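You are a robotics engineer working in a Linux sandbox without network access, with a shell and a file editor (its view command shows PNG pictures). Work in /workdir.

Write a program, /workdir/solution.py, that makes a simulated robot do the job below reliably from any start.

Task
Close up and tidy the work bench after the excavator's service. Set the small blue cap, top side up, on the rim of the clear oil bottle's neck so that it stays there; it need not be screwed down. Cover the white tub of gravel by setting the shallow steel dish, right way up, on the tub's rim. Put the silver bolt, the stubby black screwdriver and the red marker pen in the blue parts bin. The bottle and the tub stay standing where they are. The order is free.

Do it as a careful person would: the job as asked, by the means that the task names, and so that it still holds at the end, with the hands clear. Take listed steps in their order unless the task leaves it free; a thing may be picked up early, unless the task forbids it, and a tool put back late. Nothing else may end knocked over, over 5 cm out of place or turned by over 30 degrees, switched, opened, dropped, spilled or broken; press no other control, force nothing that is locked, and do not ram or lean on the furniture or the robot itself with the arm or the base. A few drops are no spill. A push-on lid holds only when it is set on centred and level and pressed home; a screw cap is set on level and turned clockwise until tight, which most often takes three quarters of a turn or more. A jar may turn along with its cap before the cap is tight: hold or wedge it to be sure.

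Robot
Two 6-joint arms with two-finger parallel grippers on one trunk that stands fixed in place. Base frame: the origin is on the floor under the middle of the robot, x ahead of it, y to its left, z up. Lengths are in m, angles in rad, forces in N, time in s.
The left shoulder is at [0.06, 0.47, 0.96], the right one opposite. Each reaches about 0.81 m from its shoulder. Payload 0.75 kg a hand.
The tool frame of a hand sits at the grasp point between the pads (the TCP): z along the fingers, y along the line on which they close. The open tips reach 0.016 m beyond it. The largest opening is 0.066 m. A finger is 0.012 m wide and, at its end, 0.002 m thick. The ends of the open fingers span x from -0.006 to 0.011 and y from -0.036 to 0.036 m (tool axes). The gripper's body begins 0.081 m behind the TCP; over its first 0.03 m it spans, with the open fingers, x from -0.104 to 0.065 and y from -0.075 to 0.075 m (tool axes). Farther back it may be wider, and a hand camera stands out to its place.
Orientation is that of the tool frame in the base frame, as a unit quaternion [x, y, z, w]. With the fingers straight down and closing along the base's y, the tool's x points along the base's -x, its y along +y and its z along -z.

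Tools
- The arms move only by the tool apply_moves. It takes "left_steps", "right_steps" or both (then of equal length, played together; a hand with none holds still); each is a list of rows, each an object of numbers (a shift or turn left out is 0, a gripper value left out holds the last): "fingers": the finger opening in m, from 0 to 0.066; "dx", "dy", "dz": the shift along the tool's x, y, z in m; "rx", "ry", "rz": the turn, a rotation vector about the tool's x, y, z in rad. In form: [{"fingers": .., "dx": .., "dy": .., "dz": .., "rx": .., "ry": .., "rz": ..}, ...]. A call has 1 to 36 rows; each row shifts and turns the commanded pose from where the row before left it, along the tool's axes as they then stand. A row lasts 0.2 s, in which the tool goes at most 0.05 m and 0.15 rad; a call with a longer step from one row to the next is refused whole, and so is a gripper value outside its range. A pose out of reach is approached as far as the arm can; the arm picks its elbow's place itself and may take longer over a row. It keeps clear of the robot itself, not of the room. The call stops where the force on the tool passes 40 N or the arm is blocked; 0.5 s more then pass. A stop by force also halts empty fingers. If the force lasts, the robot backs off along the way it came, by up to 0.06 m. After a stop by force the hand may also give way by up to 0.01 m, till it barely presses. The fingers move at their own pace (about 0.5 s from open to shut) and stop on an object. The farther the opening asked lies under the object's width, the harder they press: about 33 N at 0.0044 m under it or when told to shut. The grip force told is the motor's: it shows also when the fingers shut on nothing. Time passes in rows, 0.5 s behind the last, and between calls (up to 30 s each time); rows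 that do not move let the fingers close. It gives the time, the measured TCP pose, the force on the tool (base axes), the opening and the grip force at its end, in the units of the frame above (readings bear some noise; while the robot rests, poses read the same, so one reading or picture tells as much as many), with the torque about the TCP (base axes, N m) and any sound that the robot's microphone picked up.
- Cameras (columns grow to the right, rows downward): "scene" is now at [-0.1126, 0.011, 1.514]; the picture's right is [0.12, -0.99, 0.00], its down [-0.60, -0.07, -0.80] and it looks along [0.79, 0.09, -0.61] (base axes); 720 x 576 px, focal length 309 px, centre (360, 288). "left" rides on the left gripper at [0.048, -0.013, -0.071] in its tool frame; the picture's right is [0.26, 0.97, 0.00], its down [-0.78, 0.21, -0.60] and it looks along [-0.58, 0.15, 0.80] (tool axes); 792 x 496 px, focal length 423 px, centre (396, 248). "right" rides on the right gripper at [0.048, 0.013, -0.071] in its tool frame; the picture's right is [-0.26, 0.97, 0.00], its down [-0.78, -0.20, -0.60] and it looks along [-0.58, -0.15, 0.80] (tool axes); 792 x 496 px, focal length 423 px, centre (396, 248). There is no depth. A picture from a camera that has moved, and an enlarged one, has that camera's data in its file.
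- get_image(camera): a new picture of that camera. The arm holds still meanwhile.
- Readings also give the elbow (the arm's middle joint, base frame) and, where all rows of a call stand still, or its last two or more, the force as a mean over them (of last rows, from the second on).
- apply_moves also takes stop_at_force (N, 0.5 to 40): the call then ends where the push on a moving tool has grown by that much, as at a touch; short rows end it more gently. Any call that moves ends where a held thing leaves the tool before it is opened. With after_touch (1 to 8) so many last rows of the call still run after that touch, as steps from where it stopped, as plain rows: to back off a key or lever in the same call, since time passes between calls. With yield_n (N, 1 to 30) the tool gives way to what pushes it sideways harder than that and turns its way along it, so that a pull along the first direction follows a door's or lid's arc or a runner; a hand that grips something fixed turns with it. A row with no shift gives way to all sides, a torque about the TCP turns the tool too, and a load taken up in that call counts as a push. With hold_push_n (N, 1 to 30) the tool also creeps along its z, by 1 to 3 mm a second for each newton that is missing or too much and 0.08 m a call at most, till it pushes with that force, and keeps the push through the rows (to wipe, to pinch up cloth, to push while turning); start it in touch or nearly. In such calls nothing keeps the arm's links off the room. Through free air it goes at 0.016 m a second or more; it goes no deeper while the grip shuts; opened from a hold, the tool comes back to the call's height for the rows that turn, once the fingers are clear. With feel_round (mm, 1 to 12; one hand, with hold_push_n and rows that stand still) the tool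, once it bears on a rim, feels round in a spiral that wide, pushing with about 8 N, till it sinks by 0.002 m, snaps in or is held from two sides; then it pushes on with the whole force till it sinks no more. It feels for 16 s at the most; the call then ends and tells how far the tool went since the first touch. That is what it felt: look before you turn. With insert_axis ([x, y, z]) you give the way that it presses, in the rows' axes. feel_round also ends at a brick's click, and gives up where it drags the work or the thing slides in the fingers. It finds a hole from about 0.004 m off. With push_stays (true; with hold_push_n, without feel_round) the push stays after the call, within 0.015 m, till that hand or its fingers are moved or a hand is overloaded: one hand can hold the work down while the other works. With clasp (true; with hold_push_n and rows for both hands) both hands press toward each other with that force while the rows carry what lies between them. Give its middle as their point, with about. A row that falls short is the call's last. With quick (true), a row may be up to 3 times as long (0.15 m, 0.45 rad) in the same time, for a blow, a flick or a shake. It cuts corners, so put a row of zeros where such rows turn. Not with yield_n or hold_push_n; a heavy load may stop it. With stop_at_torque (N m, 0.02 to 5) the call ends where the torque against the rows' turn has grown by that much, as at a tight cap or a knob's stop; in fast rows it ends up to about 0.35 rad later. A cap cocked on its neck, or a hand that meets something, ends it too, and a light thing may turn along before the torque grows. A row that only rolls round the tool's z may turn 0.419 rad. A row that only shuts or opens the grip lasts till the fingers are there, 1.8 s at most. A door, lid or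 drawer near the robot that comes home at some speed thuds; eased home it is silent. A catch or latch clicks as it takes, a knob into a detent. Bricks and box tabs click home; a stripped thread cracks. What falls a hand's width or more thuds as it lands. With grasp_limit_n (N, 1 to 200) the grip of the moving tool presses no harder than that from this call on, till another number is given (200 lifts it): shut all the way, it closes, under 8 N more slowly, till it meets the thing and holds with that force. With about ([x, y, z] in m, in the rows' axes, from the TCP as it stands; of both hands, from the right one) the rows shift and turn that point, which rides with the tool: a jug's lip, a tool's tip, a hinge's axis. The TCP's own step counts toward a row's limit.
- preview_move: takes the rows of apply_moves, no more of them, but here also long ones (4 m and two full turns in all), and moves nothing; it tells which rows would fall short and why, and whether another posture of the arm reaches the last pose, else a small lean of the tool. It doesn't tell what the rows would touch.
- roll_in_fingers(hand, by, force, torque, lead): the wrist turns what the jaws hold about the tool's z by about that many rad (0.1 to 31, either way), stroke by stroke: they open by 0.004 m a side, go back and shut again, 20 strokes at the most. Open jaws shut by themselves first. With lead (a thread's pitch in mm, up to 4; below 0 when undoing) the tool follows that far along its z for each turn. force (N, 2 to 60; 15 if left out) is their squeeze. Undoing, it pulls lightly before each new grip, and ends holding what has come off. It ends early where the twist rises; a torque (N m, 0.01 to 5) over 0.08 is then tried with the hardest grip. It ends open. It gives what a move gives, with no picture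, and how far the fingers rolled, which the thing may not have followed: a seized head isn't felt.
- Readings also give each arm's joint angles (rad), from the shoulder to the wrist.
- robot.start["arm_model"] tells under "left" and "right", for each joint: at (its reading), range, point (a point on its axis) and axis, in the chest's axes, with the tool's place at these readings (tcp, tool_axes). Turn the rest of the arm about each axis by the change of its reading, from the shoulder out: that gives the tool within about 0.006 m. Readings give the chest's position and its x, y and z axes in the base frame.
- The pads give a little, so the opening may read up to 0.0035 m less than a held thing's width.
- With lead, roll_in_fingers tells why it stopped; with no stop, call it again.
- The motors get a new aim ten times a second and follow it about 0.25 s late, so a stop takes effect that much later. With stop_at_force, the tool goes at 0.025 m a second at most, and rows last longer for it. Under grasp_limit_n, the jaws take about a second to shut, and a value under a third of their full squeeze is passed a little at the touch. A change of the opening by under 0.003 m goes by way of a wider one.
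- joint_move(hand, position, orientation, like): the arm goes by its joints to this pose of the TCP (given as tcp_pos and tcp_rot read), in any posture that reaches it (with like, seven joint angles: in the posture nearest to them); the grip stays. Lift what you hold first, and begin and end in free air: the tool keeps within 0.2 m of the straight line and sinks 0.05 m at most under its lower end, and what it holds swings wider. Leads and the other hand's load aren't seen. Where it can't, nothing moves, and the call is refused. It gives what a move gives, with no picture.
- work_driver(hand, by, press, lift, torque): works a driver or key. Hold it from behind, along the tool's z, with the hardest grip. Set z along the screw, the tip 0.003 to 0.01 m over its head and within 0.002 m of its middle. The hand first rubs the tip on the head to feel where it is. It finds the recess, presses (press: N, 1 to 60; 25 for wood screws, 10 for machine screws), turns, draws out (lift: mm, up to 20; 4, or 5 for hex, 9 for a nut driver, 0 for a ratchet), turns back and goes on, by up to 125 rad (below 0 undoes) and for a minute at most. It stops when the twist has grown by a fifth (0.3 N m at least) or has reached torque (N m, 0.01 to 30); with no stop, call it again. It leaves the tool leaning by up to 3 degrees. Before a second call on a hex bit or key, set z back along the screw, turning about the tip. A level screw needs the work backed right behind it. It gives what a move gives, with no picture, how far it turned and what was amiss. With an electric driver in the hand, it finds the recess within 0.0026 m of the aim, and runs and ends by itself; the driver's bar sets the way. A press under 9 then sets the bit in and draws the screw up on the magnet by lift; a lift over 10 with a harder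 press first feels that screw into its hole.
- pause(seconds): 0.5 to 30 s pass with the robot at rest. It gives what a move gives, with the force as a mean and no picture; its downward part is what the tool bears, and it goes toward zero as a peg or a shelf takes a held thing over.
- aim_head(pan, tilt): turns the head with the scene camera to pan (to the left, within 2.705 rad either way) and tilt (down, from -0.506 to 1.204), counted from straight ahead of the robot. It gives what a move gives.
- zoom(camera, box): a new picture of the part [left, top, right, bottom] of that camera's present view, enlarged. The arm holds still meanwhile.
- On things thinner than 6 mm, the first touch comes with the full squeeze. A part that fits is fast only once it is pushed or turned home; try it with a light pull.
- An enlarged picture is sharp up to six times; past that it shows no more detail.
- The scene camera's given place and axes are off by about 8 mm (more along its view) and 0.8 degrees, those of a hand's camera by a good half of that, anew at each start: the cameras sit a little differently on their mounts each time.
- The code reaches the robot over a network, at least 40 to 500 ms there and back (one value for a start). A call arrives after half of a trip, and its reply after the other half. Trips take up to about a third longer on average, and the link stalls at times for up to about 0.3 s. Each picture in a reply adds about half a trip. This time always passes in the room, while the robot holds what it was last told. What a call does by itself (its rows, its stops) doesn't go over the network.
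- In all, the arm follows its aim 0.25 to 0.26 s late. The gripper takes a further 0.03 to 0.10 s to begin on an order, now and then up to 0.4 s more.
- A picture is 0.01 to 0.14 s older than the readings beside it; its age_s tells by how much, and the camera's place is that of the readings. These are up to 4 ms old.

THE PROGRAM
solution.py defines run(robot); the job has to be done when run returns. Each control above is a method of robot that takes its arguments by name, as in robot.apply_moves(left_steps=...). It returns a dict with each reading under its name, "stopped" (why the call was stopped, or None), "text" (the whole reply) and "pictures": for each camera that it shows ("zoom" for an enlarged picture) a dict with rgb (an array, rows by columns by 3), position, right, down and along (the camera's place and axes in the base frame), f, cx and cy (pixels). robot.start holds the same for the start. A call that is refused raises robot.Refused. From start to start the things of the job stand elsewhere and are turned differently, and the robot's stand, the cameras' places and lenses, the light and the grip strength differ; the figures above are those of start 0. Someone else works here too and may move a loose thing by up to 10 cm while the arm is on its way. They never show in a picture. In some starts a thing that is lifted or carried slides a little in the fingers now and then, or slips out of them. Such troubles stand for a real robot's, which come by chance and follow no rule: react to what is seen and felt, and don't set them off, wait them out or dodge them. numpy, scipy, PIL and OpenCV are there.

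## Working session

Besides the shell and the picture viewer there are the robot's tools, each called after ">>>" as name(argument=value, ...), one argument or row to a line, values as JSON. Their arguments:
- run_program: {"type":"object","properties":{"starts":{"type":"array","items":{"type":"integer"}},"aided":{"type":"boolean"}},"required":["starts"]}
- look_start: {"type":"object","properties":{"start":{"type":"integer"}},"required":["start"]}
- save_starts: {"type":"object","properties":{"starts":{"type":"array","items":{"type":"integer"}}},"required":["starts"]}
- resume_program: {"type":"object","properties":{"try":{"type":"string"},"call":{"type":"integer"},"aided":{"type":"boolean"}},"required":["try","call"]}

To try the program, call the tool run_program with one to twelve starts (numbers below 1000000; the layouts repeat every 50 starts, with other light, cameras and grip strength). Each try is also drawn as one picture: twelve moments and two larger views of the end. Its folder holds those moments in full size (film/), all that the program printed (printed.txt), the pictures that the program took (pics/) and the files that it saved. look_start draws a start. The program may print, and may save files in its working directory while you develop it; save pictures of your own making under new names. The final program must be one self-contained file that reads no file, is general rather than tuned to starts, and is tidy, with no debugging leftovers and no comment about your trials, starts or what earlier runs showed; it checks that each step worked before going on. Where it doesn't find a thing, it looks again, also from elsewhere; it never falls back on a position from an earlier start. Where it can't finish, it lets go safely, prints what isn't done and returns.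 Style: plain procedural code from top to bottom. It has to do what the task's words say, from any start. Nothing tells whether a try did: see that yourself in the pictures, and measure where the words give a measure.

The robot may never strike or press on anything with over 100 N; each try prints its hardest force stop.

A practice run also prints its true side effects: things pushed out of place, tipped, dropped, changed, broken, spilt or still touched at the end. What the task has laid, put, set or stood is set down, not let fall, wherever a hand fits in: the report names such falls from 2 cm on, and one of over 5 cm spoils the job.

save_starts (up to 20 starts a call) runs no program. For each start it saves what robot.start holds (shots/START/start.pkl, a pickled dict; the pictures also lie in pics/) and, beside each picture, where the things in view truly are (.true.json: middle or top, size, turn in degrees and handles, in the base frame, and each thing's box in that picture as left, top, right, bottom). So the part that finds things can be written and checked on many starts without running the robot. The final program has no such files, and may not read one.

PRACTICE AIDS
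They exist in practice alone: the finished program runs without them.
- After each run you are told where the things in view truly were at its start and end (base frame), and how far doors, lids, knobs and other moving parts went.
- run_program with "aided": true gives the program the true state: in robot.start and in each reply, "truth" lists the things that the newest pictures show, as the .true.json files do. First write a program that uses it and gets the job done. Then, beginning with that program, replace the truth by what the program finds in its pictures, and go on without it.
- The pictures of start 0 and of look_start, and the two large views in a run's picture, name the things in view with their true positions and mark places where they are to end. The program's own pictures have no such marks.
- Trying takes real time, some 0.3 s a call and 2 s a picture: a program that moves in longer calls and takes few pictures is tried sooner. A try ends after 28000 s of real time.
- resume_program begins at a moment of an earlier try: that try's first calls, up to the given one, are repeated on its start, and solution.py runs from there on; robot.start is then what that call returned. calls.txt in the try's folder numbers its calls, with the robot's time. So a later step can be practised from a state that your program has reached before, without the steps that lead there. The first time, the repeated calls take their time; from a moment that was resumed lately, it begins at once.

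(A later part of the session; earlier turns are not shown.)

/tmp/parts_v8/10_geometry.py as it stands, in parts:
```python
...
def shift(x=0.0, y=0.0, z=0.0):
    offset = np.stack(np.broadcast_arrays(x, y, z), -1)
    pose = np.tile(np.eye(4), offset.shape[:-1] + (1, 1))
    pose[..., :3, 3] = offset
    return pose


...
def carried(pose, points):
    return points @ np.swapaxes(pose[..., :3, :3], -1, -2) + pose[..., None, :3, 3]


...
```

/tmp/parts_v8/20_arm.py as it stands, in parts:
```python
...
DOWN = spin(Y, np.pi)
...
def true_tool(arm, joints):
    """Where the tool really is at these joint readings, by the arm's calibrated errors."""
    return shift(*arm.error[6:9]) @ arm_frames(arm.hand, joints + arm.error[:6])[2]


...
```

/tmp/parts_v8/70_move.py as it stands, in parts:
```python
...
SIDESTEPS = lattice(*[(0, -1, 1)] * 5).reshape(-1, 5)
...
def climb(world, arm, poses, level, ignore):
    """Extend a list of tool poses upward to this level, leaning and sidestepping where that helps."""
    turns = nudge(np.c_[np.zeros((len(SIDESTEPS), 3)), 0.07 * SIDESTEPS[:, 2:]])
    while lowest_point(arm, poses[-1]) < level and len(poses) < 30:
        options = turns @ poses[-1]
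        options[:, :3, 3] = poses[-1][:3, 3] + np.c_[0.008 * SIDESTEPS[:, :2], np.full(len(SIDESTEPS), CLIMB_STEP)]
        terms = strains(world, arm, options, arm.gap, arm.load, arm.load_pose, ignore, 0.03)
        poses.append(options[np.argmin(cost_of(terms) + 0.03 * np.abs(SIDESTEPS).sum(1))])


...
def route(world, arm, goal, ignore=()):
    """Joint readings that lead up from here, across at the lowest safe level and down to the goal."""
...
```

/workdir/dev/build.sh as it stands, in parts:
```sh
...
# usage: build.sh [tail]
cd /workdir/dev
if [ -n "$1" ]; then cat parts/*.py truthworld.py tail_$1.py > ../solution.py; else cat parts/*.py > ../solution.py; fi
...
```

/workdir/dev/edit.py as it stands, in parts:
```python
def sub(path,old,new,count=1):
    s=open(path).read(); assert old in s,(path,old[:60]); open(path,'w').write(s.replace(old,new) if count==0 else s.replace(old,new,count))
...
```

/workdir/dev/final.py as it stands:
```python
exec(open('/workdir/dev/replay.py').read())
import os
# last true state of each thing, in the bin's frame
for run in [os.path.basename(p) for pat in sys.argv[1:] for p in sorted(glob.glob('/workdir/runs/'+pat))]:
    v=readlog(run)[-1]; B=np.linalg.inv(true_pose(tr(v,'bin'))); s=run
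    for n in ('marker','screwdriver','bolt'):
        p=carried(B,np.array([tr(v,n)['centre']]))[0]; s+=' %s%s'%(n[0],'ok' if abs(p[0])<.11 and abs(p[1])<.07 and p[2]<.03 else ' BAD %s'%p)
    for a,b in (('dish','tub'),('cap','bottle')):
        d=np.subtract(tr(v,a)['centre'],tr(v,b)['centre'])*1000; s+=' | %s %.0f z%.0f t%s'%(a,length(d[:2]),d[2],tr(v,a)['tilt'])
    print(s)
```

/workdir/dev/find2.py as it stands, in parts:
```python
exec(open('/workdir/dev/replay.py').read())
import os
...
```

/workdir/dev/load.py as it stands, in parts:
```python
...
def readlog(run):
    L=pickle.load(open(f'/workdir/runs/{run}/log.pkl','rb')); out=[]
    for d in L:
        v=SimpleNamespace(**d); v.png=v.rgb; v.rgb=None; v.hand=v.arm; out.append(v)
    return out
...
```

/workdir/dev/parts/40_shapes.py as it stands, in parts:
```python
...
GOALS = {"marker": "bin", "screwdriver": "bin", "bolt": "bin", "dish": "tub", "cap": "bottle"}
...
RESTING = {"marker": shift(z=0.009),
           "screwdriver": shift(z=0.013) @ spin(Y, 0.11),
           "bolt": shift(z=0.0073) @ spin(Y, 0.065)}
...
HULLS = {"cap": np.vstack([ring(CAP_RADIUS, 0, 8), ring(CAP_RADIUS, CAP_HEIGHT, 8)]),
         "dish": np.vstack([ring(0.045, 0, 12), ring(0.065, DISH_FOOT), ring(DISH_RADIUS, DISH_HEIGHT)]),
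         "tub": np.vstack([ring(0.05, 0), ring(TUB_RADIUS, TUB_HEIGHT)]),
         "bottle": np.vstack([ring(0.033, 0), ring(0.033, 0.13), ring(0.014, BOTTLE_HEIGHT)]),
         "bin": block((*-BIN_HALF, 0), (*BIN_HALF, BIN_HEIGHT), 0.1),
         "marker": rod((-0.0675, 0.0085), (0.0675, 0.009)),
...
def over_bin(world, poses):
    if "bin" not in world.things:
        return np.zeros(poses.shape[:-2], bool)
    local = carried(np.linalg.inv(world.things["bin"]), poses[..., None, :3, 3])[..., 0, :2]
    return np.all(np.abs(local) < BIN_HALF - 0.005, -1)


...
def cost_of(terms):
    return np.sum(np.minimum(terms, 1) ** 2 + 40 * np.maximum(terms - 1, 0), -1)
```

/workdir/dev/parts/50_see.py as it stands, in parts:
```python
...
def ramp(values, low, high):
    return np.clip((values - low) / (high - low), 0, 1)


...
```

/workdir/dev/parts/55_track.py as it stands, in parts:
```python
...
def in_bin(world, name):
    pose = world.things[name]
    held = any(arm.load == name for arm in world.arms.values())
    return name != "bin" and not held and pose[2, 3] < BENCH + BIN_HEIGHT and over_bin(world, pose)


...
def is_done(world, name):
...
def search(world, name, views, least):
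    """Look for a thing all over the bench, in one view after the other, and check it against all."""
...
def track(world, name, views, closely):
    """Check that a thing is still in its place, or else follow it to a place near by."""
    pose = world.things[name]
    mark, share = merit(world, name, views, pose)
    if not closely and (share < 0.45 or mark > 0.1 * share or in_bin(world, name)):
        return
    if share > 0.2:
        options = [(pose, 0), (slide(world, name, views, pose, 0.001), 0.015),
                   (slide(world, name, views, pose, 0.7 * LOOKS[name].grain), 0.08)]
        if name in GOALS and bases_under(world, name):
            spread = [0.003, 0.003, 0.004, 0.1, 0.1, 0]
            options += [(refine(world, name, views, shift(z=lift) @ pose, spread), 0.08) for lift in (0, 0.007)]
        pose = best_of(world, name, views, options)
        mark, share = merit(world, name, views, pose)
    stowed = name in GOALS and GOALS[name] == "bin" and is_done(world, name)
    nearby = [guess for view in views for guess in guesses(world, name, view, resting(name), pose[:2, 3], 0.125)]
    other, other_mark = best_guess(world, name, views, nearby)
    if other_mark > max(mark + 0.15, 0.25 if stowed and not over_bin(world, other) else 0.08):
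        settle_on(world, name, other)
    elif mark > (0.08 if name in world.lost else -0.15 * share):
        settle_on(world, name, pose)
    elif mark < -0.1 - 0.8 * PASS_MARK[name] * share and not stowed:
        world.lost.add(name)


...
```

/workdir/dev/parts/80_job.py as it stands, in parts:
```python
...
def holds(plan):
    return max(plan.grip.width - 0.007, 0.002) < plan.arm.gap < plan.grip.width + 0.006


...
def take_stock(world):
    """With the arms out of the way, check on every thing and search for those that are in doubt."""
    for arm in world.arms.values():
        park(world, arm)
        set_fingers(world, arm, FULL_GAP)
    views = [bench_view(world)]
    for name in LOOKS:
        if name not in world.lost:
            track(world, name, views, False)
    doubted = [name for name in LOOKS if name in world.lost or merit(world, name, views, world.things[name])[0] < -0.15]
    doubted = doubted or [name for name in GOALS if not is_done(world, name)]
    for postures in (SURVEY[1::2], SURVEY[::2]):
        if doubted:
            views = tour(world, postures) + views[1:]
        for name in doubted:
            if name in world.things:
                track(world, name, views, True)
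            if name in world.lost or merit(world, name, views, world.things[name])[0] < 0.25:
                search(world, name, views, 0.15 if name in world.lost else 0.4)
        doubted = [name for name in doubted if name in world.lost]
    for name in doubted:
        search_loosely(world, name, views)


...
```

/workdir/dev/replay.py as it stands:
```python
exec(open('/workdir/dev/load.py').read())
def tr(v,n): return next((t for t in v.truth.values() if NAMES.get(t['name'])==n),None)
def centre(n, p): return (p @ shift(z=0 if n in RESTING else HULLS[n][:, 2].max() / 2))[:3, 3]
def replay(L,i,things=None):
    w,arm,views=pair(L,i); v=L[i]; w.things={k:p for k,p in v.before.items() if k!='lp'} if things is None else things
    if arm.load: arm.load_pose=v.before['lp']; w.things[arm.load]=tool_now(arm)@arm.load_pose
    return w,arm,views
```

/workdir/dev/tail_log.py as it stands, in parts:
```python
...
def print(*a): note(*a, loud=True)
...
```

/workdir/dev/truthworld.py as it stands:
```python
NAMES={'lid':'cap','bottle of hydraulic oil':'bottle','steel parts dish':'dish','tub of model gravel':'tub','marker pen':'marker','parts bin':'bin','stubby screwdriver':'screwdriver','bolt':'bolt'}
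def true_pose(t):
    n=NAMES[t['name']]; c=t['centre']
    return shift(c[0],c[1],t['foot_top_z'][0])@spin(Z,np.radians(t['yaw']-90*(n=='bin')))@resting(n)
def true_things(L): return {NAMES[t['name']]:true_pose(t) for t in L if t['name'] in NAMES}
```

```bash
cd /workdir/runs; grep -h "fingers 0.0 ->" 0[34]*/notes.txt | awk '{v=$NF; if(v<3.6) print int(v*2+100)/2-50}' | sort -n | uniq -c | tr '\n' ';'; echo; sed -n 114,117p 047_start313/calls.txt | cut -c1-300; ls 047_start313
cat > /tmp/sl.py <<'EOF'
import glob,re
n=0
for f in sorted(glob.glob('/workdir/runs/0[234]*/notes.txt')):
    L=open(f).read().split('\n'); name=None; n+=1
    for i,l in enumerate(L):
        m=re.search(r'PLAN (\w+) (left|right)',l)
        if m: name=m[1]
        if 'Setback' in l and ('left the tool' in l):
            prev=[x for x in L[:i] if ' look ' in x][-1]; p=re.search(r'tcp \[(.*?)\]',prev)[1]
            j=next((k for k in range(i,len(L)) if f'PLAN {name} ' in L[k] and 'NONE' not in L[k]),None); q='-'
            if j:
                k=next((k for k in range(j,len(L)) if 'fingers 0.0' in L[k]),None)
                if k: q=re.search(r'tcp \[(.*?)\]',[x for x in L[:k] if ' look ' in x][-1])[1]
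            print(f.split('/')[3],name,re.search(r'row (\d+)',l)[1],' '.join(p.replace('.','').split()),'->',' '.join(q.replace('.','').split()),'thud' in L[i-1])
print(n)
EOF
python /tmp/sl.py
```

```text
      1 0;     30 2;     26 2.5;     24 3;      1 3.5;
114 235.8 s zoom
115 238.8 s apply_moves
116 240.7 s apply_moves
117 242.9 s apply_moves
calls.txt
film
film.png
log.pkl
notes.txt
pics
printed.txt
solution.py
025_start61 marker 22 411 366 939 -> 454 413 922 False
026_start76 dish 9 436 -142 953 -> 413 -147 940 False
027_start52 dish 12 542 -34 949 -> 516 -40 941 False
027_start69 screwdriver 11 431 112 943 -> 455 77 930 False
027_start78 screwdriver 9 514 138 945 -> 556 126 930 False
027_start84 bolt 14 384 67 945 -> 455 63 925 True
030_start56 marker 10 371 573 942 -> 345 590 922 False
030_start56 screwdriver 13 404 -13 946 -> 485 18 929 False
030_start56 bolt 8 326 36 942 -> 329 15 925 False
030_start61 dish 18 549 3 948 -> 493 -45 939 False
030_start88 marker 10 496 509 940 -> 468 481 922 False
030_start88 cap 25 659 -304 1119 -> - True
039_start179 bolt 13 407 15 936 -> - False
039_start180 bolt 10 412 99 938 -> 458 152 925 False
039_start180 dish 8 424 -42 951 -> 414 -44 938 False
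041_start212 marker 11 460 405 944 -> 510 451 922 False
041_start212 bolt 3 409 -41 923 -> 404 -51 925 False
041_start212 bolt 3 404 -51 925 -> 410 -56 925 False
042_start256 bolt 1 325 39 943 -> 327 32 921 False
043_start278 bolt 9 464 26 939 -> 436 -2 927 False
043_start278 bolt 21 435 -4 943 -> - True
043_start281 dish 8 518 163 949 -> 500 170 935 False
045_start326 None 3 326 -159 925 -> - False
046_start316 screwdriver 8 373 144 944 -> 385 145 928 False
047_start303 marker 8 443 452 941 -> 447 458 923 False
047_start306 bolt 15 323 40 942 -> 341 -49 922 True
047_start306 bolt 23 344 -48 944 -> 383 -12 923 True
047_start313 bolt 9 341 93 939 -> - True
047_start319 dish 21 640 114 946 -> 529 115 940 False
158
```

```bash
cd /workdir/dev; cp -r parts /tmp/parts_v9; cat > /tmp/ed.py <<'EOF'
import sys; sys.path.insert(0,'/workdir/dev')
from edit import *
T='/workdir/dev/parts/55_track.py'; J='/workdir/dev/parts/80_job.py'; M='/workdir/dev/parts/70_move.py'
sub(J,'max(plan.grip.width - 0.007, 0.002)','max(plan.grip.width - 0.007, 0.0012)',1)
sub(T,'''    if other_mark > max(mark + 0.15, 0.25 if stowed and not over_bin(world, other) else 0.08):
''','''    crosses_wall = name != "bin" and over_bin(world, other) != over_bin(world, pose)
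    if other_mark > max(mark + 0.15, 0.25 if crosses_wall else 0.08):
''',1)
sub(J,'[name for name in GOALS if not is_done(world, name)]\n','[name for name in GOALS if in_bin(world, name) or not is_done(world, name)]\n',1)
sub(M,'''    """Extend a list of tool poses upward to this level, leaning and sidestepping where that helps."""
''','''    """Extend a list of tool poses upward to this level, leaning and sidestepping where that helps.

    A load that could roll is taken away from the front edge of the bench."""
''',1)
sub(M,'''        poses.append(options[np.argmin(cost_of(terms) + 0.03 * np.abs(SIDESTEPS).sum(1))])
''','''        near_edge = ramp(world.free_area.min_bound[X] - options[:, X, 3], -0.1, 0.05) * (arm.load in RESTING)
        poses.append(options[np.argmin(cost_of(terms) + 1.2 * near_edge + 0.03 * np.abs(SIDESTEPS).sum(1))])
''',1)
EOF
python /tmp/ed.py; ./build.sh log; awk 'length>120{print FILENAME": "FNR}' parts/*.py
cat > /tmp/rt.py <<'EOF'
exec(open('/workdir/dev/replay.py').read())
for r in ('047_start313','047_start306','047_start303','046_start278'):
    L=readlog(r); seen=set()
    for i,v in enumerate(L):
        if v.hand and v.tag=='bin' and v.arms[v.hand]['load'] and v.arms[v.hand]['load'] not in seen:
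            w,arm,views=replay(L,i); n=arm.load; seen.add(n)
            k=next((u for u in L[i:] if u.hand and u.tag=='bin' and u.arms[u.hand]['load']==n and over_bin(w,true_tool(arm,u.joints)) and true_tool(arm,u.joints)[2,3]<0.97),None)
            goal=true_tool(arm,k.joints) if k else shift(*w.things['bin'][:2,3],0.94)@DOWN
            first=next(u for u in L if u.tag!='survey')
            w.free_area=ConvexHull(np.vstack([carried(p,HULLS[m])[:,:2] for m,p in first.things.items()]))
            P=true_tool(arm,route(w,arm,goal))[:,:3,3]
            print(r,n,'front %.3f'%w.free_area.min_bound[0],' '.join(str((p*1000).round().astype(int)) for p in P[[0,6,12,18,24,30,-1]]),len(P))
EOF
python /tmp/rt.py
```

```text
1706 ../solution.py
047_start313 marker front 0.302 [547 388 947] [547 394 975] [ 547  394 1003] [ 547  394 1031] [ 547  394 1059] [ 547  390 1082] [513 203 932] 111
047_start313 bolt front 0.302 [341  90 944] [352  85 972] [ 368   85 1000] [ 384   85 1028] [ 397   85 1056] [ 401   89 1079] [528 231 940] 96
047_start313 screwdriver front 0.302 [413 131 954] [407 117 978] [ 407  109 1006] [ 407  109 1034] [ 407  109 1062] [ 410  111 1076] [529 279 950] 226
047_start306 marker front 0.316 [382 572 945] [398 572 973] [ 414  572 1001] [ 420  572 1029] [ 420  572 1057] [ 421  567 1067] [404 377 940] 205
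047_start306 screwdriver front 0.316 [406 -13 950] [414 -13 978] [ 419  -13 1006] [ 419  -13 1034] [ 419  -13 1062] [ 419  -13 1090] [477 346 938] 102
047_start306 bolt front 0.316 [326  40 947] [342  40 975] [ 358   40 1003] [ 374   40 1031] [ 390   40 1059] [ 400   49 1068] [388 413 929] 224
047_start303 marker front 0.271 [443 452 946] [443 452 974] [ 443  452 1002] [ 443  452 1030] [ 444  446 1054] [ 445  405 1062] [412 274 928] 82
047_start303 screwdriver front 0.271 [358  21 948] [371  21 976] [ 371   21 1004] [ 371   21 1032] [ 371   21 1060] [ 371   21 1088] [354 270 937] 179
047_start303 bolt front 0.271 [312 -31 951] [328 -31 979] [ 344  -31 1007] [ 360  -31 1035] [ 373  -31 1063] [ 382  -16 1071] [448 224 935] 121
046_start278 marker front 0.432 [531 437 945] [531 437 973] [ 531  437 1001] [ 531  437 1029] [ 531  437 1057] [ 552  417 1065] [613 261 930] 92
046_start278 screwdriver front 0.432 [516 135 952] [529 135 980] [ 529  135 1008] [ 529  135 1036] [ 529  135 1064] [ 567  174 1075] [660 313 944] 74
046_start278 bolt front 0.432 [427 -45 954] [435 -39 979] [ 451  -39 1007] [ 467  -39 1035] [ 483  -39 1063] [ 510   -7 1074] [544 261 957] 82
```

>>> run_program(
  starts=[313,317,318,320,321,322,324,325,327,330,331,332],
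  aided=true,
)

```text
start 313: the program ran to its end; ended at 422 s after 268 calls; force stops 0; side effects: none; picture: runs/048_start313/film.png
truly, at the start (base frame, m): lid middle [0.49, -0.4, 0.908], turned -90.0 degrees; bottle of hydraulic oil middle [0.517, -0.156, 0.994], turned -40.0 degrees; steel parts dish middle [0.59, 0.053, 0.921], turned -89.0 degrees; tub of model gravel middle [0.358, -0.128, 0.943], turned 129.0 degrees; marker pen middle [0.521, 0.376, 0.909], turned 21.0 degrees; parts bin middle [0.525, 0.235, 0.962], turned -87.0 degrees; stubby screwdriver middle [0.432, 0.066, 0.916], turned -2.0 degrees; bolt middle [0.341, 0.103, 0.909], turned 98.0 degrees; kitchen scale tare button middle [0.584, 0.455, 0.919], slid to -0.0 (shut 0.0, open 0.002); left bench drawer middle [0.468, 0.315, 0.789], slid to 0.0 (shut 0.0, open 0.34); kitchen scale middle [0.67, 0.51, 0.909], turned -90.0 degrees
truly, at the end (base frame, m): lid middle [0.517, -0.156, 1.086], turned -128.0 degrees; bottle of hydraulic oil middle [0.517, -0.156, 0.994], turned -40.0 degrees; steel parts dish middle [0.359, -0.13, 0.996], turned -136.0 degrees; tub of model gravel middle [0.358, -0.128, 0.943], turned 129.0 degrees; marker pen middle [0.479, 0.232, 0.913], turned -71.0 degrees; parts bin middle [0.525, 0.235, 0.962], turned -87.0 degrees; stubby screwdriver middle [0.533, 0.228, 0.92], turned -83.0 degrees; left bench drawer middle [0.468, 0.315, 0.789], slid to 0.0 (shut 0.0, open 0.34); kitchen scale middle [0.67, 0.51, 0.909], turned -90.0 degrees
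truly, parts that move: kitchen scale tare button slides from 0 (shut) to 2 (open) mm: -0 at the start, -0 to -0 on the way, -0 at the end; left bench drawer slides from 0 (shut) to 340 (open) mm: 0 at the start, 0 to 0 on the way, 0 at the end; charger start key slides from 0 (shut) to 2 (open) mm: -0 at the start, -0 to -0 on the way, -0 at the end; right bench drawer slides from 0 (shut) to 340 (open) mm: 0 at the start, 0 to 0 on the way, 0 at the end; oil flow dial turns from -120 (shut) to 120 (open) degrees: 0 at the start, 0 to 0 on the way, 0 at the end; right stick turns from 0 (shut) to 25 (open) degrees: 0 at the start, 0 to 0 on the way, 0 at the end; right stick sideways turns from 0 (shut) to 25 (open) degrees: -0 at the start, -0 to -0 on the way, -0 at the end; left stick sideways turns from 0 (shut) to 25 (open) degrees: -0 at the start, -0 to -0 on the way, -0 at the end
[200 t=333 c=52] Setback: the cap did not stay where it was put.
[268 t=421 c=67] end: real 907 views 119

start 317: the program ran to its end; ended at 489 s after 260 calls; force stops 0; side effects: none; picture: runs/048_start317/film.png
truly, at the start (base frame, m): lid middle [0.54, -0.45, 0.908], turned -90.0 degrees; bottle of hydraulic oil middle [0.58, -0.314, 0.994], turned -116.0 degrees; steel parts dish middle [0.607, -0.01, 0.921], turned -79.0 degrees; tub of model gravel middle [0.533, -0.187, 0.943], turned 170.0 degrees; marker pen middle [0.412, 0.393, 0.909], turned 106.0 degrees; parts bin middle [0.626, 0.239, 0.962], turned -76.0 degrees; stubby screwdriver middle [0.381, 0.054, 0.916], turned -83.0 degrees; bolt middle [0.374, -0.138, 0.909], turned -102.0 degrees; kitchen scale tare button middle [0.634, 0.405, 0.919], slid to -0.0 (shut 0.0, open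 0.002)
truly, at the end (base frame, m): lid middle [0.58, -0.314, 1.086], turned -55.0 degrees; bottle of hydraulic oil middle [0.58, -0.314, 0.994], turned -116.0 degrees; steel parts dish middle [0.534, -0.189, 0.996], turned -49.0 degrees; tub of model gravel middle [0.533, -0.187, 0.943], turned 170.0 degrees; marker pen middle [0.617, 0.237, 0.913], turned -110.0 degrees; parts bin middle [0.626, 0.239, 0.962], turned -76.0 degrees; stubby screwdriver middle [0.57, 0.239, 0.92], turned 90.0 degrees; bolt middle [0.666, 0.218, 0.913], turned -76.0 degrees
truly, parts that move: kitchen scale tare button slides from 0 (shut) to 2 (open) mm: -0 at the start, -0 to -0 on the way, -0 at the end; left bench drawer slides from 0 (shut) to 340 (open) mm: 0 at the start, 0 to 0 on the way, 0 at the end; right bench drawer slides from 0 (shut) to 340 (open) mm: 0 at the start, 0 to 0 on the way, 0 at the end; charger start key slides from 0 (shut) to 2 (open) mm: -0 at the start, -0 to -0 on the way, -0 at the end; oil flow dial turns from -120 (shut) to 120 (open) degrees: 0 at the start, 0 to 0 on the way, 0 at the end; right stick sideways turns from 0 (shut) to 25 (open) degrees: -0 at the start, -0 to -0 on the way, -0 at the end; transmitter power switch slides from -12 (shut) to 0 (open) mm: -0 at the start, -0 to -0 on the way, -0 at the end; left stick sideways turns from 0 (shut) to 25 (open) degrees: -0 at the start, -0 to -0 on the way, -0 at the end
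[260 t=487 c=89] end: real 932 views 115

start 318: the program ran to its end; ended at 388 s after 222 calls; force stops 0; side effects: none; picture: runs/048_start318/film.png
truly, at the start (base frame, m): lid middle [0.44, -0.3, 0.908], turned -90.0 degrees; bottle of hydraulic oil middle [0.397, -0.121, 0.994], turned 89.0 degrees; steel parts dish middle [0.543, 0.154, 0.921], turned 6.0 degrees; tub of model gravel middle [0.458, -0.004, 0.943], turned 179.0 degrees; marker pen middle [0.318, 0.573, 0.909], turned -140.0 degrees; parts bin middle [0.457, 0.388, 0.962], turned -103.0 degrees; stubby screwdriver middle [0.312, 0.196, 0.916], turned -78.0 degrees; bolt middle [0.394, 0.117, 0.909], turned 41.0 degrees
truly, at the end (base frame, m): lid middle [0.397, -0.121, 1.086], turned -150.0 degrees; bottle of hydraulic oil middle [0.397, -0.121, 0.994], turned 89.0 degrees; steel parts dish middle [0.461, -0.004, 0.996], turned -28.0 degrees; tub of model gravel middle [0.458, -0.004, 0.943], turned 179.0 degrees; marker pen middle [0.44, 0.393, 0.913], turned 101.0 degrees; parts bin middle [0.457, 0.388, 0.962], turned -103.0 degrees; stubby screwdriver middle [0.49, 0.388, 0.92], turned -105.0 degrees; left bench drawer middle [0.418, 0.415, 0.789], slid to 0.0 (shut 0.0, open 0.34); kitchen scale middle [0.62, 0.61, 0.909], turned -90.0 degrees
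truly, parts that move: left bench drawer slides from 0 (shut) to 340 (open) mm: 0 at the start, 0 to 0 on the way, 0 at the end; kitchen scale tare button slides from 0 (shut) to 2 (open) mm: -0 at the start, -0 to -0 on the way, -0 at the end; charger start key slides from 0 (shut) to 2 (open) mm: -0 at the start, -0 to -0 on the way, -0 at the end; right bench drawer slides from 0 (shut) to 340 (open) mm: 0 at the start, 0 to 0 on the way, 0 at the end; oil flow dial turns from -120 (shut) to 120 (open) degrees: 0 at the start, 0 to 0 on the way, 0 at the end; transmitter power switch slides from -12 (shut) to 0 (open) mm: -0 at the start, -0 to -0 on the way, -0 at the end; right stick turns from 0 (shut) to 25 (open) degrees: 0 at the start, 0 to 0 on the way, 0 at the end; right stick sideways turns from 0 (shut) to 25 (open) degrees: -0 at the start, -0 to -0 on the way, -0 at the end
[222 t=385 c=59] end: real 818 views 99

start 320: the program ran to its end; ended at 392 s after 219 calls; force stops 0; side effects: none; picture: runs/048_start320/film.png
truly, at the start (base frame, m): lid middle [0.44, -0.4, 0.908], turned -90.0 degrees; bottle of hydraulic oil middle [0.311, -0.164, 0.994], turned -169.0 degrees; steel parts dish middle [0.548, 0.055, 0.921], turned -92.0 degrees; tub of model gravel middle [0.483, -0.199, 0.943], turned 114.0 degrees; marker pen middle [0.435, 0.514, 0.909], turned 57.0 degrees; parts bin middle [0.463, 0.275, 0.962], turned 76.0 degrees; stubby screwdriver middle [0.296, -0.022, 0.916], turned -136.0 degrees; bolt middle [0.392, 0.014, 0.909], turned 50.0 degrees; kitchen scale tare button middle [0.534, 0.455, 0.919], slid to -0.0 (shut 0.0, open 0.002); kitchen scale middle [0.62, 0.51, 0.909], turned -90.0 degrees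; left bench drawer middle [0.418, 0.315, 0.789], slid to 0.0 (shut 0.0, open 0.34); right bench drawer middle [0.418, -0.27, 0.789], slid to 0.0 (shut 0.0, open 0.34)
truly, at the end (base frame, m): lid middle [0.311, -0.164, 1.086], turned -37.0 degrees; bottle of hydraulic oil middle [0.311, -0.164, 0.994], turned -169.0 degrees; steel parts dish middle [0.483, -0.199, 0.996], turned -50.0 degrees; tub of model gravel middle [0.483, -0.199, 0.943], turned 114.0 degrees; marker pen middle [0.474, 0.269, 0.913], turned -82.0 degrees; parts bin middle [0.463, 0.275, 0.962], turned 76.0 degrees; kitchen scale middle [0.62, 0.51, 0.909], turned -90.0 degrees; left bench drawer middle [0.418, 0.315, 0.789], slid to 0.0 (shut 0.0, open 0.34); right bench drawer middle [0.418, -0.27, 0.789], slid to 0.0 (shut 0.0, open 0.34)
truly, parts that move: kitchen scale tare button slides from 0 (shut) to 2 (open) mm: -0 at the start, -0 to -0 on the way, -0 at the end; left bench drawer slides from 0 (shut) to 340 (open) mm: 0 at the start, 0 to 0 on the way, 0 at the end; right bench drawer slides from 0 (shut) to 340 (open) mm: 0 at the start, 0 to 0 on the way, 0 at the end; charger start key slides from 0 (shut) to 2 (open) mm: -0 at the start, -0 to -0 on the way, -0 at the end; oil flow dial turns from -120 (shut) to 120 (open) degrees: 0 at the start, 0 to 0 on the way, 0 at the end; transmitter power switch slides from -12 (shut) to 0 (open) mm: -0 at the start, -0 to -0 on the way, -0 at the end; left stick turns from 0 (shut) to 25 (open) degrees: 0 at the start, 0 to 0 on the way, 0 at the end; left stick sideways turns from 0 (shut) to 25 (open) degrees: -0 at the start, -0 to -0 on the way, -0 at the end
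[219 t=390 c=57] end: real 843 views 96

start 321: the program ran to its end; ended at 473 s after 255 calls; force stops 0; side effects: none; picture: runs/048_start321/film.png
truly, at the start (base frame, m): lid middle [0.54, -0.4, 0.908], turned -90.0 degrees; bottle of hydraulic oil middle [0.504, -0.307, 0.994], turned 34.0 degrees; steel parts dish middle [0.62, 0.06, 0.921], turned -90.0 degrees; tub of model gravel middle [0.422, -0.161, 0.943], turned -34.0 degrees; marker pen middle [0.446, 0.43, 0.909], turned 75.0 degrees; parts bin middle [0.57, 0.247, 0.962], turned 100.0 degrees; stubby screwdriver middle [0.393, 0.191, 0.916], turned -70.0 degrees; bolt middle [0.41, -0.014, 0.909], turned 19.0 degrees; kitchen scale tare button middle [0.634, 0.455, 0.919], slid to -0.0 (shut 0.0, open 0.002)
truly, at the end (base frame, m): lid middle [0.504, -0.307, 1.086], turned -140.0 degrees; bottle of hydraulic oil middle [0.504, -0.307, 0.994], turned 34.0 degrees; steel parts dish middle [0.425, -0.162, 0.996], turned -94.0 degrees; tub of model gravel middle [0.422, -0.161, 0.943], turned -34.0 degrees; parts bin middle [0.57, 0.247, 0.962], turned 100.0 degrees; stubby screwdriver middle [0.607, 0.253, 0.921], turned 99.0 degrees
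truly, parts that move: kitchen scale tare button slides from 0 (shut) to 2 (open) mm: -0 at the start, -0 to -0 on the way, -0 at the end; left bench drawer slides from 0 (shut) to 340 (open) mm: 0 at the start, 0 to 0 on the way, 0 at the end; charger start key slides from 0 (shut) to 2 (open) mm: -0 at the start, -0 to -0 on the way, -0 at the end; right bench drawer slides from 0 (shut) to 340 (open) mm: 0 at the start, 0 to 0 on the way, 0 at the end; right stick sideways turns from 0 (shut) to 25 (open) degrees: -0 at the start, -0 to -0 on the way, -0 at the end; left stick sideways turns from 0 (shut) to 25 (open) degrees: -0 at the start, -0 to -0 on the way, -0 at the end; oil flow dial turns from -120 (shut) to 120 (open) degrees: 0 at the start, 0 to 0 on the way, 0 at the end; transmitter power switch slides from -12 (shut) to 0 (open) mm: -0 at the start, -0 to -0 on the way, -0 at the end
[255 t=470 c=65] end: real 898 views 111

start 322: the program ran to its end; ended at 386 s after 226 calls; force stops 0; side effects: none; picture: runs/048_start322/film.png
truly, at the start (base frame, m): lid middle [0.54, -0.4, 0.908], turned -90.0 degrees; bottle of hydraulic oil middle [0.637, -0.272, 0.994], turned -92.0 degrees; steel parts dish middle [0.629, -0.055, 0.921], turned -10.0 degrees; tub of model gravel middle [0.401, -0.137, 0.943], turned 169.0 degrees; marker pen middle [0.372, 0.478, 0.909], turned -78.0 degrees; parts bin middle [0.535, 0.281, 0.962], turned -94.0 degrees; stubby screwdriver middle [0.402, 0.116, 0.916], turned -74.0 degrees; bolt middle [0.477, 0.108, 0.909], turned 90.0 degrees; kitchen scale tare button middle [0.634, 0.455, 0.919], slid to -0.0 (shut 0.0, open 0.002)
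truly, at the end (base frame, m): lid middle [0.637, -0.272, 1.086], turned -145.0 degrees; bottle of hydraulic oil middle [0.637, -0.272, 0.994], turned -92.0 degrees; steel parts dish middle [0.401, -0.138, 0.996], turned 15.0 degrees; tub of model gravel middle [0.401, -0.137, 0.943], turned 169.0 degrees; marker pen middle [0.542, 0.282, 0.913], turned 114.0 degrees; parts bin middle [0.535, 0.281, 0.962], turned -94.0 degrees; stubby screwdriver middle [0.492, 0.283, 0.92], turned 79.0 degrees; bolt middle [0.577, 0.306, 0.913], turned -97.0 degrees
truly, parts that move: kitchen scale tare button slides from 0 (shut) to 2 (open) mm: -0 at the start, -0 to -0 on the way, -0 at the end; left bench drawer slides from 0 (shut) to 340 (open) mm: 0 at the start, 0 to 0 on the way, 0 at the end; charger start key slides from 0 (shut) to 2 (open) mm: -0 at the start, -0 to -0 on the way, -0 at the end; right bench drawer slides from 0 (shut) to 340 (open) mm: 0 at the start, 0 to 0 on the way, 0 at the end; oil flow dial turns from -120 (shut) to 120 (open) degrees: 0 at the start, 0 to 0 on the way, 0 at the end; right stick turns from 0 (shut) to 25 (open) degrees: 0 at the start, 0 to 0 on the way, 0 at the end; right stick sideways turns from 0 (shut) to 25 (open) degrees: -0 at the start, -0 to -0 on the way, -0 at the end; right track lever turns from 0 (shut) to 25 (open) degrees: 0 at the start, 0 to 0 on the way, 0 at the end
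[226 t=385 c=51] end: real 764 views 99

start 324: the program ran to its end; ended at 364 s after 219 calls; force stops 0; side effects: none; picture: runs/048_start324/film.png
truly, at the start (base frame, m): lid middle [0.49, -0.45, 0.908], turned -90.0 degrees; bottle of hydraulic oil middle [0.568, -0.29, 0.994], turned 27.0 degrees; steel parts dish middle [0.57, 0.01, 0.921], turned -90.0 degrees; tub of model gravel middle [0.435, -0.173, 0.943], turned 175.0 degrees; marker pen middle [0.366, 0.447, 0.909], turned 99.0 degrees; parts bin middle [0.51, 0.21, 0.962], turned -90.0 degrees; stubby screwdriver middle [0.337, 0.143, 0.916], turned 104.0 degrees; bolt middle [0.32, 0.028, 0.909], turned 67.0 degrees; kitchen scale tare button middle [0.584, 0.405, 0.919], slid to -0.0 (shut 0.0, open 0.002); right bench drawer middle [0.468, -0.32, 0.789], slid to 0.0 (shut 0.0, open 0.34); kitchen scale middle [0.67, 0.46, 0.909], turned -90.0 degrees
truly, at the end (base frame, m): lid middle [0.568, -0.29, 1.086], turned -113.0 degrees; bottle of hydraulic oil middle [0.568, -0.29, 0.994], turned 27.0 degrees; steel parts dish middle [0.435, -0.174, 0.996], turned -121.0 degrees; tub of model gravel middle [0.435, -0.173, 0.943], turned 175.0 degrees; marker pen middle [0.519, 0.21, 0.913], turned -116.0 degrees; parts bin middle [0.51, 0.21, 0.962], turned -90.0 degrees; stubby screwdriver middle [0.467, 0.215, 0.92], turned -89.0 degrees; bolt middle [0.556, 0.195, 0.913], turned 93.0 degrees; right bench drawer middle [0.468, -0.32, 0.789], slid to 0.0 (shut 0.0, open 0.34); kitchen scale middle [0.67, 0.46, 0.909], turned -90.0 degrees
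truly, parts that move: kitchen scale tare button slides from 0 (shut) to 2 (open) mm: -0 at the start, -0 to -0 on the way, -0 at the end; right bench drawer slides from 0 (shut) to 340 (open) mm: 0 at the start, 0 to 0 on the way, 0 at the end; left bench drawer slides from 0 (shut) to 340 (open) mm: 0 at the start, 0 to 0 on the way, 0 at the end; charger start key slides from 0 (shut) to 2 (open) mm: -0 at the start, -0 to -0 on the way, -0 at the end; oil flow dial turns from -120 (shut) to 120 (open) degrees: 0 at the start, 0 to 0 on the way, 0 at the end; right stick turns from 0 (shut) to 25 (open) degrees: 0 at the start, 0 to 0 on the way, 0 at the end; right stick sideways turns from 0 (shut) to 25 (open) degrees: -0 at the start, -0 to -0 on the way, -0 at the end; right track lever turns from 0 (shut) to 25 (open) degrees: 0 at the start, 0 to 0 on the way, 0 at the end
[219 t=363 c=57] end: real 786 views 97

start 325: the program ran to its end; ended at 657 s after 340 calls; force stops 0; side effects: none; picture: runs/048_start325/film.png
truly, at the start (base frame, m): lid middle [0.54, -0.4, 0.908], turned -90.0 degrees; bottle of hydraulic oil middle [0.473, -0.257, 0.994], turned 169.0 degrees; steel parts dish middle [0.645, 0.069, 0.921], turned -176.0 degrees; tub of model gravel middle [0.591, -0.223, 0.943], turned -6.0 degrees; marker pen middle [0.417, 0.486, 0.909], turned -123.0 degrees; parts bin middle [0.53, 0.292, 0.962], turned -96.0 degrees; stubby screwdriver middle [0.505, 0.085, 0.916], turned -139.0 degrees; bolt middle [0.371, -0.006, 0.909], turned 130.0 degrees; kitchen scale tare button middle [0.634, 0.455, 0.919], slid to -0.0 (shut 0.0, open 0.002)
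truly, at the end (base frame, m): lid middle [0.473, -0.257, 1.086], turned -67.0 degrees; bottle of hydraulic oil middle [0.473, -0.257, 0.994], turned 169.0 degrees; steel parts dish middle [0.59, -0.222, 0.996], turned -161.0 degrees; tub of model gravel middle [0.591, -0.223, 0.943], turned -6.0 degrees; marker pen middle [0.533, 0.292, 0.912], turned 64.0 degrees; parts bin middle [0.53, 0.292, 0.962], turned -96.0 degrees; stubby screwdriver middle [0.477, 0.304, 0.92], turned -95.0 degrees
truly, parts that move: kitchen scale tare button slides from 0 (shut) to 2 (open) mm: -0 at the start, -0 to -0 on the way, -0 at the end; left bench drawer slides from 0 (shut) to 340 (open) mm: 0 at the start, 0 to 0 on the way, 0 at the end; charger start key slides from 0 (shut) to 2 (open) mm: -0 at the start, -0 to -0 on the way, -0 at the end; right bench drawer slides from 0 (shut) to 340 (open) mm: 0 at the start, 0 to 0 on the way, 0 at the end; oil flow dial turns from -120 (shut) to 120 (open) degrees: 0 at the start, 0 to 0 on the way, 0 at the end; transmitter power switch slides from -12 (shut) to 0 (open) mm: -0 at the start, -0 to -0 on the way, -0 at the end; right stick turns from 0 (shut) to 25 (open) degrees: 0 at the start, 0 to 0 on the way, 0 at the end; right stick sideways turns from 0 (shut) to 25 (open) degrees: -0 at the start, -0 to -0 on the way, -0 at the end
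[54 t=117 c=14] Setback: the marker is not in the fingers.
[101 t=206 c=24] Setback: the left arm was stopped: stopped in row 1 (left hand): the held thing left the tool; the commanded pose is now the measured one.
[340 t=653 c=80] end: real 1147 views 143

start 327: the program ran to its end; ended at 444 s after 259 calls; force stops 0; side effects: none; picture: runs/048_start327/film.png
truly, at the start (base frame, m): lid middle [0.54, -0.4, 0.908], turned -90.0 degrees; bottle of hydraulic oil middle [0.487, -0.28, 0.994], turned -47.0 degrees; steel parts dish middle [0.62, 0.06, 0.921], turned -90.0 degrees; tub of model gravel middle [0.603, -0.145, 0.943], turned -100.0 degrees; marker pen middle [0.513, 0.451, 0.909], turned 171.0 degrees; parts bin middle [0.478, 0.274, 0.962], turned 117.0 degrees; stubby screwdriver middle [0.481, 0.117, 0.916], turned -1.0 degrees; bolt middle [0.465, 0.051, 0.909], turned 111.0 degrees; kitchen scale tare button middle [0.634, 0.455, 0.919], slid to -0.0 (shut 0.0, open 0.002)
truly, at the end (base frame, m): lid middle [0.487, -0.28, 1.086], turned -124.0 degrees; bottle of hydraulic oil middle [0.487, -0.28, 0.994], turned -47.0 degrees; steel parts dish middle [0.606, -0.146, 0.996], turned -135.0 degrees; tub of model gravel middle [0.603, -0.145, 0.943], turned -100.0 degrees; marker pen middle [0.458, 0.29, 0.913], turned 28.0 degrees; parts bin middle [0.478, 0.274, 0.962], turned 116.0 degrees; bolt middle [0.533, 0.274, 0.913], turned 121.0 degrees
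truly, parts that move: kitchen scale tare button slides from 0 (shut) to 2 (open) mm: -0 at the start, -0 to -0 on the way, -0 at the end; left bench drawer slides from 0 (shut) to 340 (open) mm: 0 at the start, 0 to 0 on the way, 0 at the end; charger start key slides from 0 (shut) to 2 (open) mm: -0 at the start, -0 to -0 on the way, -0 at the end; right bench drawer slides from 0 (shut) to 340 (open) mm: 0 at the start, 0 to 0 on the way, 0 at the end; transmitter power switch slides from -12 (shut) to 0 (open) mm: -0 at the start, -0 to -0 on the way, -0 at the end; right stick sideways turns from 0 (shut) to 25 (open) degrees: -0 at the start, -0 to -0 on the way, -0 at the end; right track lever turns from 0 (shut) to 25 (open) degrees: 0 at the start, 0 to 0 on the way, 0 at the end; left stick turns from 0 (shut) to 25 (open) degrees: 0 at the start, 0 to 0 on the way, 0 at the end
[259 t=442 c=76] end: real 902 views 112

start 330: the program ran to its end; ended at 439 s after 249 calls; force stops 0; side effects: none; picture: runs/048_start330/film.png
truly, at the start (base frame, m): lid middle [0.54, -0.35, 0.908], turned -90.0 degrees; bottle of hydraulic oil middle [0.45, -0.316, 0.994], turned 3.0 degrees; steel parts dish middle [0.618, 0.119, 0.921], turned 169.0 degrees; tub of model gravel middle [0.554, -0.156, 0.943], turned -153.0 degrees; marker pen middle [0.461, 0.521, 0.909], turned 175.0 degrees; parts bin middle [0.587, 0.328, 0.962], turned 90.0 degrees; stubby screwdriver middle [0.446, 0.177, 0.916], turned -179.0 degrees; bolt middle [0.416, 0.102, 0.909], turned -52.0 degrees
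truly, at the end (base frame, m): lid middle [0.45, -0.316, 1.086], turned 127.0 degrees; bottle of hydraulic oil middle [0.45, -0.316, 0.994], turned 3.0 degrees; steel parts dish middle [0.556, -0.157, 0.996], turned 111.0 degrees; tub of model gravel middle [0.554, -0.156, 0.943], turned -153.0 degrees; parts bin middle [0.587, 0.328, 0.962], turned 90.0 degrees; stubby screwdriver middle [0.649, 0.322, 0.92], turned 90.0 degrees; left bench drawer middle [0.518, 0.365, 0.789], slid to 0.0 (shut 0.0, open 0.34)
truly, parts that move: left bench drawer slides from 0 (shut) to 340 (open) mm: 0 at the start, 0 to 0 on the way, 0 at the end; kitchen scale tare button slides from 0 (shut) to 2 (open) mm: -0 at the start, -0 to -0 on the way, -0 at the end; right bench drawer slides from 0 (shut) to 340 (open) mm: 0 at the start, 0 to 0 on the way, 0 at the end; oil flow dial turns from -120 (shut) to 120 (open) degrees: 0 at the start, 0 to 0 on the way, 0 at the end; charger start key slides from 0 (shut) to 2 (open) mm: -0 at the start, -0 to -0 on the way, -0 at the end; right stick turns from 0 (shut) to 25 (open) degrees: 0 at the start, 0 to 0 on the way, 0 at the end; right stick sideways turns from 0 (shut) to 25 (open) degrees: -0 at the start, -0 to -0 on the way, -0 at the end; right track lever turns from 0 (shut) to 25 (open) degrees: 0 at the start, 0 to 0 on the way, 0 at the end
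[249 t=436 c=77] end: real 898 views 112

start 331: the program ran to its end; ended at 352 s after 218 calls; force stops 0; side effects: none; picture: runs/048_start331/film.png
truly, at the start (base frame, m): lid middle [0.49, -0.35, 0.908], turned -90.0 degrees; bottle of hydraulic oil middle [0.412, -0.234, 0.994], turned 1.0 degrees; steel parts dish middle [0.558, 0.11, 0.921], turned -160.0 degrees; tub of model gravel middle [0.491, -0.087, 0.943], turned -73.0 degrees; marker pen middle [0.356, 0.545, 0.909], turned 26.0 degrees; parts bin middle [0.435, 0.365, 0.962], turned 100.0 degrees; stubby screwdriver middle [0.378, 0.166, 0.916], turned 81.0 degrees; bolt middle [0.394, 0.056, 0.909], turned 158.0 degrees; kitchen scale tare button middle [0.584, 0.505, 0.919], slid to -0.0 (shut 0.0, open 0.002); left bench drawer middle [0.468, 0.365, 0.789], slid to 0.0 (shut 0.0, open 0.34)
truly, at the end (base frame, m): lid middle [0.412, -0.234, 1.086], turned 55.0 degrees; bottle of hydraulic oil middle [0.412, -0.234, 0.994], turned 1.0 degrees; steel parts dish middle [0.491, -0.088, 0.996], turned 150.0 degrees; tub of model gravel middle [0.491, -0.087, 0.943], turned -73.0 degrees; parts bin middle [0.435, 0.365, 0.962], turned 100.0 degrees; stubby screwdriver middle [0.478, 0.376, 0.92], turned -81.0 degrees; left bench drawer middle [0.468, 0.365, 0.789], slid to 0.0 (shut 0.0, open 0.34)
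truly, parts that move: kitchen scale tare button slides from 0 (shut) to 2 (open) mm: -0 at the start, -0 to -0 on the way, -0 at the end; left bench drawer slides from 0 (shut) to 340 (open) mm: 0 at the start, 0 to 0 on the way, 0 at the end; charger start key slides from 0 (shut) to 2 (open) mm: -0 at the start, -0 to -0 on the way, -0 at the end; right bench drawer slides from 0 (shut) to 340 (open) mm: 0 at the start, 0 to 0 on the way, 0 at the end; oil flow dial turns from -120 (shut) to 120 (open) degrees: 0 at the start, 0 to 0 on the way, 0 at the end; transmitter power switch slides from -12 (shut) to 0 (open) mm: -0 at the start, -0 to -0 on the way, -0 at the end; right stick turns from 0 (shut) to 25 (open) degrees: 0 at the start, 0 to 0 on the way, 0 at the end; right stick sideways turns from 0 (shut) to 25 (open) degrees: -0 at the start, -0 to -0 on the way, -0 at the end
[218 t=351 c=61] end: real 742 views 96

start 332: the program ran to its end; ended at 461 s after 258 calls; force stops 0; side effects: none; picture: runs/048_start332/film.png
truly, at the start (base frame, m): lid middle [0.59, -0.4, 0.908], turned -90.0 degrees; bottle of hydraulic oil middle [0.489, -0.346, 0.994], turned 156.0 degrees; steel parts dish middle [0.68, 0.07, 0.921], turned 76.0 degrees; tub of model gravel middle [0.542, -0.146, 0.943], turned -1.0 degrees; marker pen middle [0.52, 0.47, 0.909], turned -16.0 degrees; parts bin middle [0.521, 0.301, 0.962], turned 69.0 degrees; stubby screwdriver middle [0.426, 0.097, 0.916], turned -101.0 degrees; bolt middle [0.482, -0.013, 0.909], turned 43.0 degrees
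truly, at the end (base frame, m): lid middle [0.489, -0.346, 1.086], turned -118.0 degrees; bottle of hydraulic oil middle [0.489, -0.346, 0.994], turned 156.0 degrees; steel parts dish middle [0.544, -0.148, 0.996], turned 33.0 degrees; tub of model gravel middle [0.542, -0.146, 0.943], turned -1.0 degrees; marker pen middle [0.52, 0.303, 0.913], turned -111.0 degrees; parts bin middle [0.521, 0.301, 0.962], turned 69.0 degrees; stubby screwdriver middle [0.566, 0.281, 0.92], turned -117.0 degrees
truly, parts that move: kitchen scale tare button slides from 0 (shut) to 2 (open) mm: -0 at the start, -0 to -0 on the way, -0 at the end; left bench drawer slides from 0 (shut) to 340 (open) mm: 0 at the start, 0 to 0 on the way, 0 at the end; charger start key slides from 0 (shut) to 2 (open) mm: -0 at the start, -0 to -0 on the way, -0 at the end; right bench drawer slides from 0 (shut) to 340 (open) mm: 0 at the start, 0 to 0 on the way, 0 at the end; oil flow dial turns from -120 (shut) to 120 (open) degrees: 0 at the start, 0 to 0 on the way, 0 at the end; right stick turns from 0 (shut) to 25 (open) degrees: 0 at the start, 0 to 0 on the way, 0 at the end; right stick sideways turns from 0 (shut) to 25 (open) degrees: -0 at the start, -0 to -0 on the way, -0 at the end; left stick sideways turns from 0 (shut) to 25 (open) degrees: -0 at the start, -0 to -0 on the way, -0 at the end
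[258 t=459 c=87] end: real 972 views 115
```

```bash
cd /workdir/dev; python final.py '048_*'; ls; ls parts; cat build.sh
```

```text
048_start313 mok sok bok | dish 2 z53 t0 | cap 0 z92 t0
048_start317 mok sok bok | dish 2 z53 t0 | cap 0 z92 t0
048_start318 mok sok bok | dish 3 z53 t0 | cap 0 z92 t0
048_start320 mok sok bok | dish 0 z53 t0 | cap 0 z92 t0
048_start321 mok sok bok | dish 3 z53 t0 | cap 0 z92 t0
048_start322 mok sok bok | dish 1 z53 t0 | cap 0 z92 t0
048_start324 mok sok bok | dish 1 z53 t0 | cap 0 z92 t0
048_start325 mok sok bok | dish 1 z53 t0 | cap 0 z92 t0
048_start327 mok sok bok | dish 3 z53 t0 | cap 0 z92 t0
048_start330 mok sok bok | dish 2 z53 t0 | cap 0 z92 t0
048_start331 mok sok bok | dish 1 z53 t0 | cap 0 z92 t0
048_start332 mok sok bok | dish 3 z53 t0 | cap 0 z92 t0
aligned.pkl
anchor.py
anchor2.py
ba.pkl
ba.py
ba2.pkl
binview.py
brief.sh
build.sh
cache1.py
capstat.py
chk0.py
collect.py
edit.py
errmodel.py
final.py
find1.py
find2.py
fit1.py
fit2.py
fit3.py
fit4.py
fit5.py
geo.py
griptest.py
handgrid.py
kin.py
lag.py
layouts.py
load.py
loadstat.py
loadtest.py
loc1.py
look1.py
maskview.py
ortho1.py
ov.py
parts
plantest.py
probe_state.pkl
profiles.py
reg.py
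replay.py
rng.sh
routetest.py
sheet.py
show.sh
stock.py
stress.py
survey_design.py
tail_capx.py
tail_force.py
tail_lag.py
tail_log.py
tail_probe.py
tail_stand.py
tail_stand2.py
tail_survey.py
tail_truth.py
tips0.py
truthworld.py
00_head.py
10_geometry.py
20_arm.py
30_calib.py
40_shapes.py
50_see.py
55_track.py
60_plan.py
70_move.py
80_job.py
#!/bin/bash
# usage: build.sh [tail]
cd /workdir/dev
if [ -n "$1" ]; then cat parts/*.py truthworld.py tail_$1.py > ../solution.py; else cat parts/*.py > ../solution.py; fi
python -m py_compile ../solution.py && wc -l ../solution.py; rm -rf ../__pycache__
```

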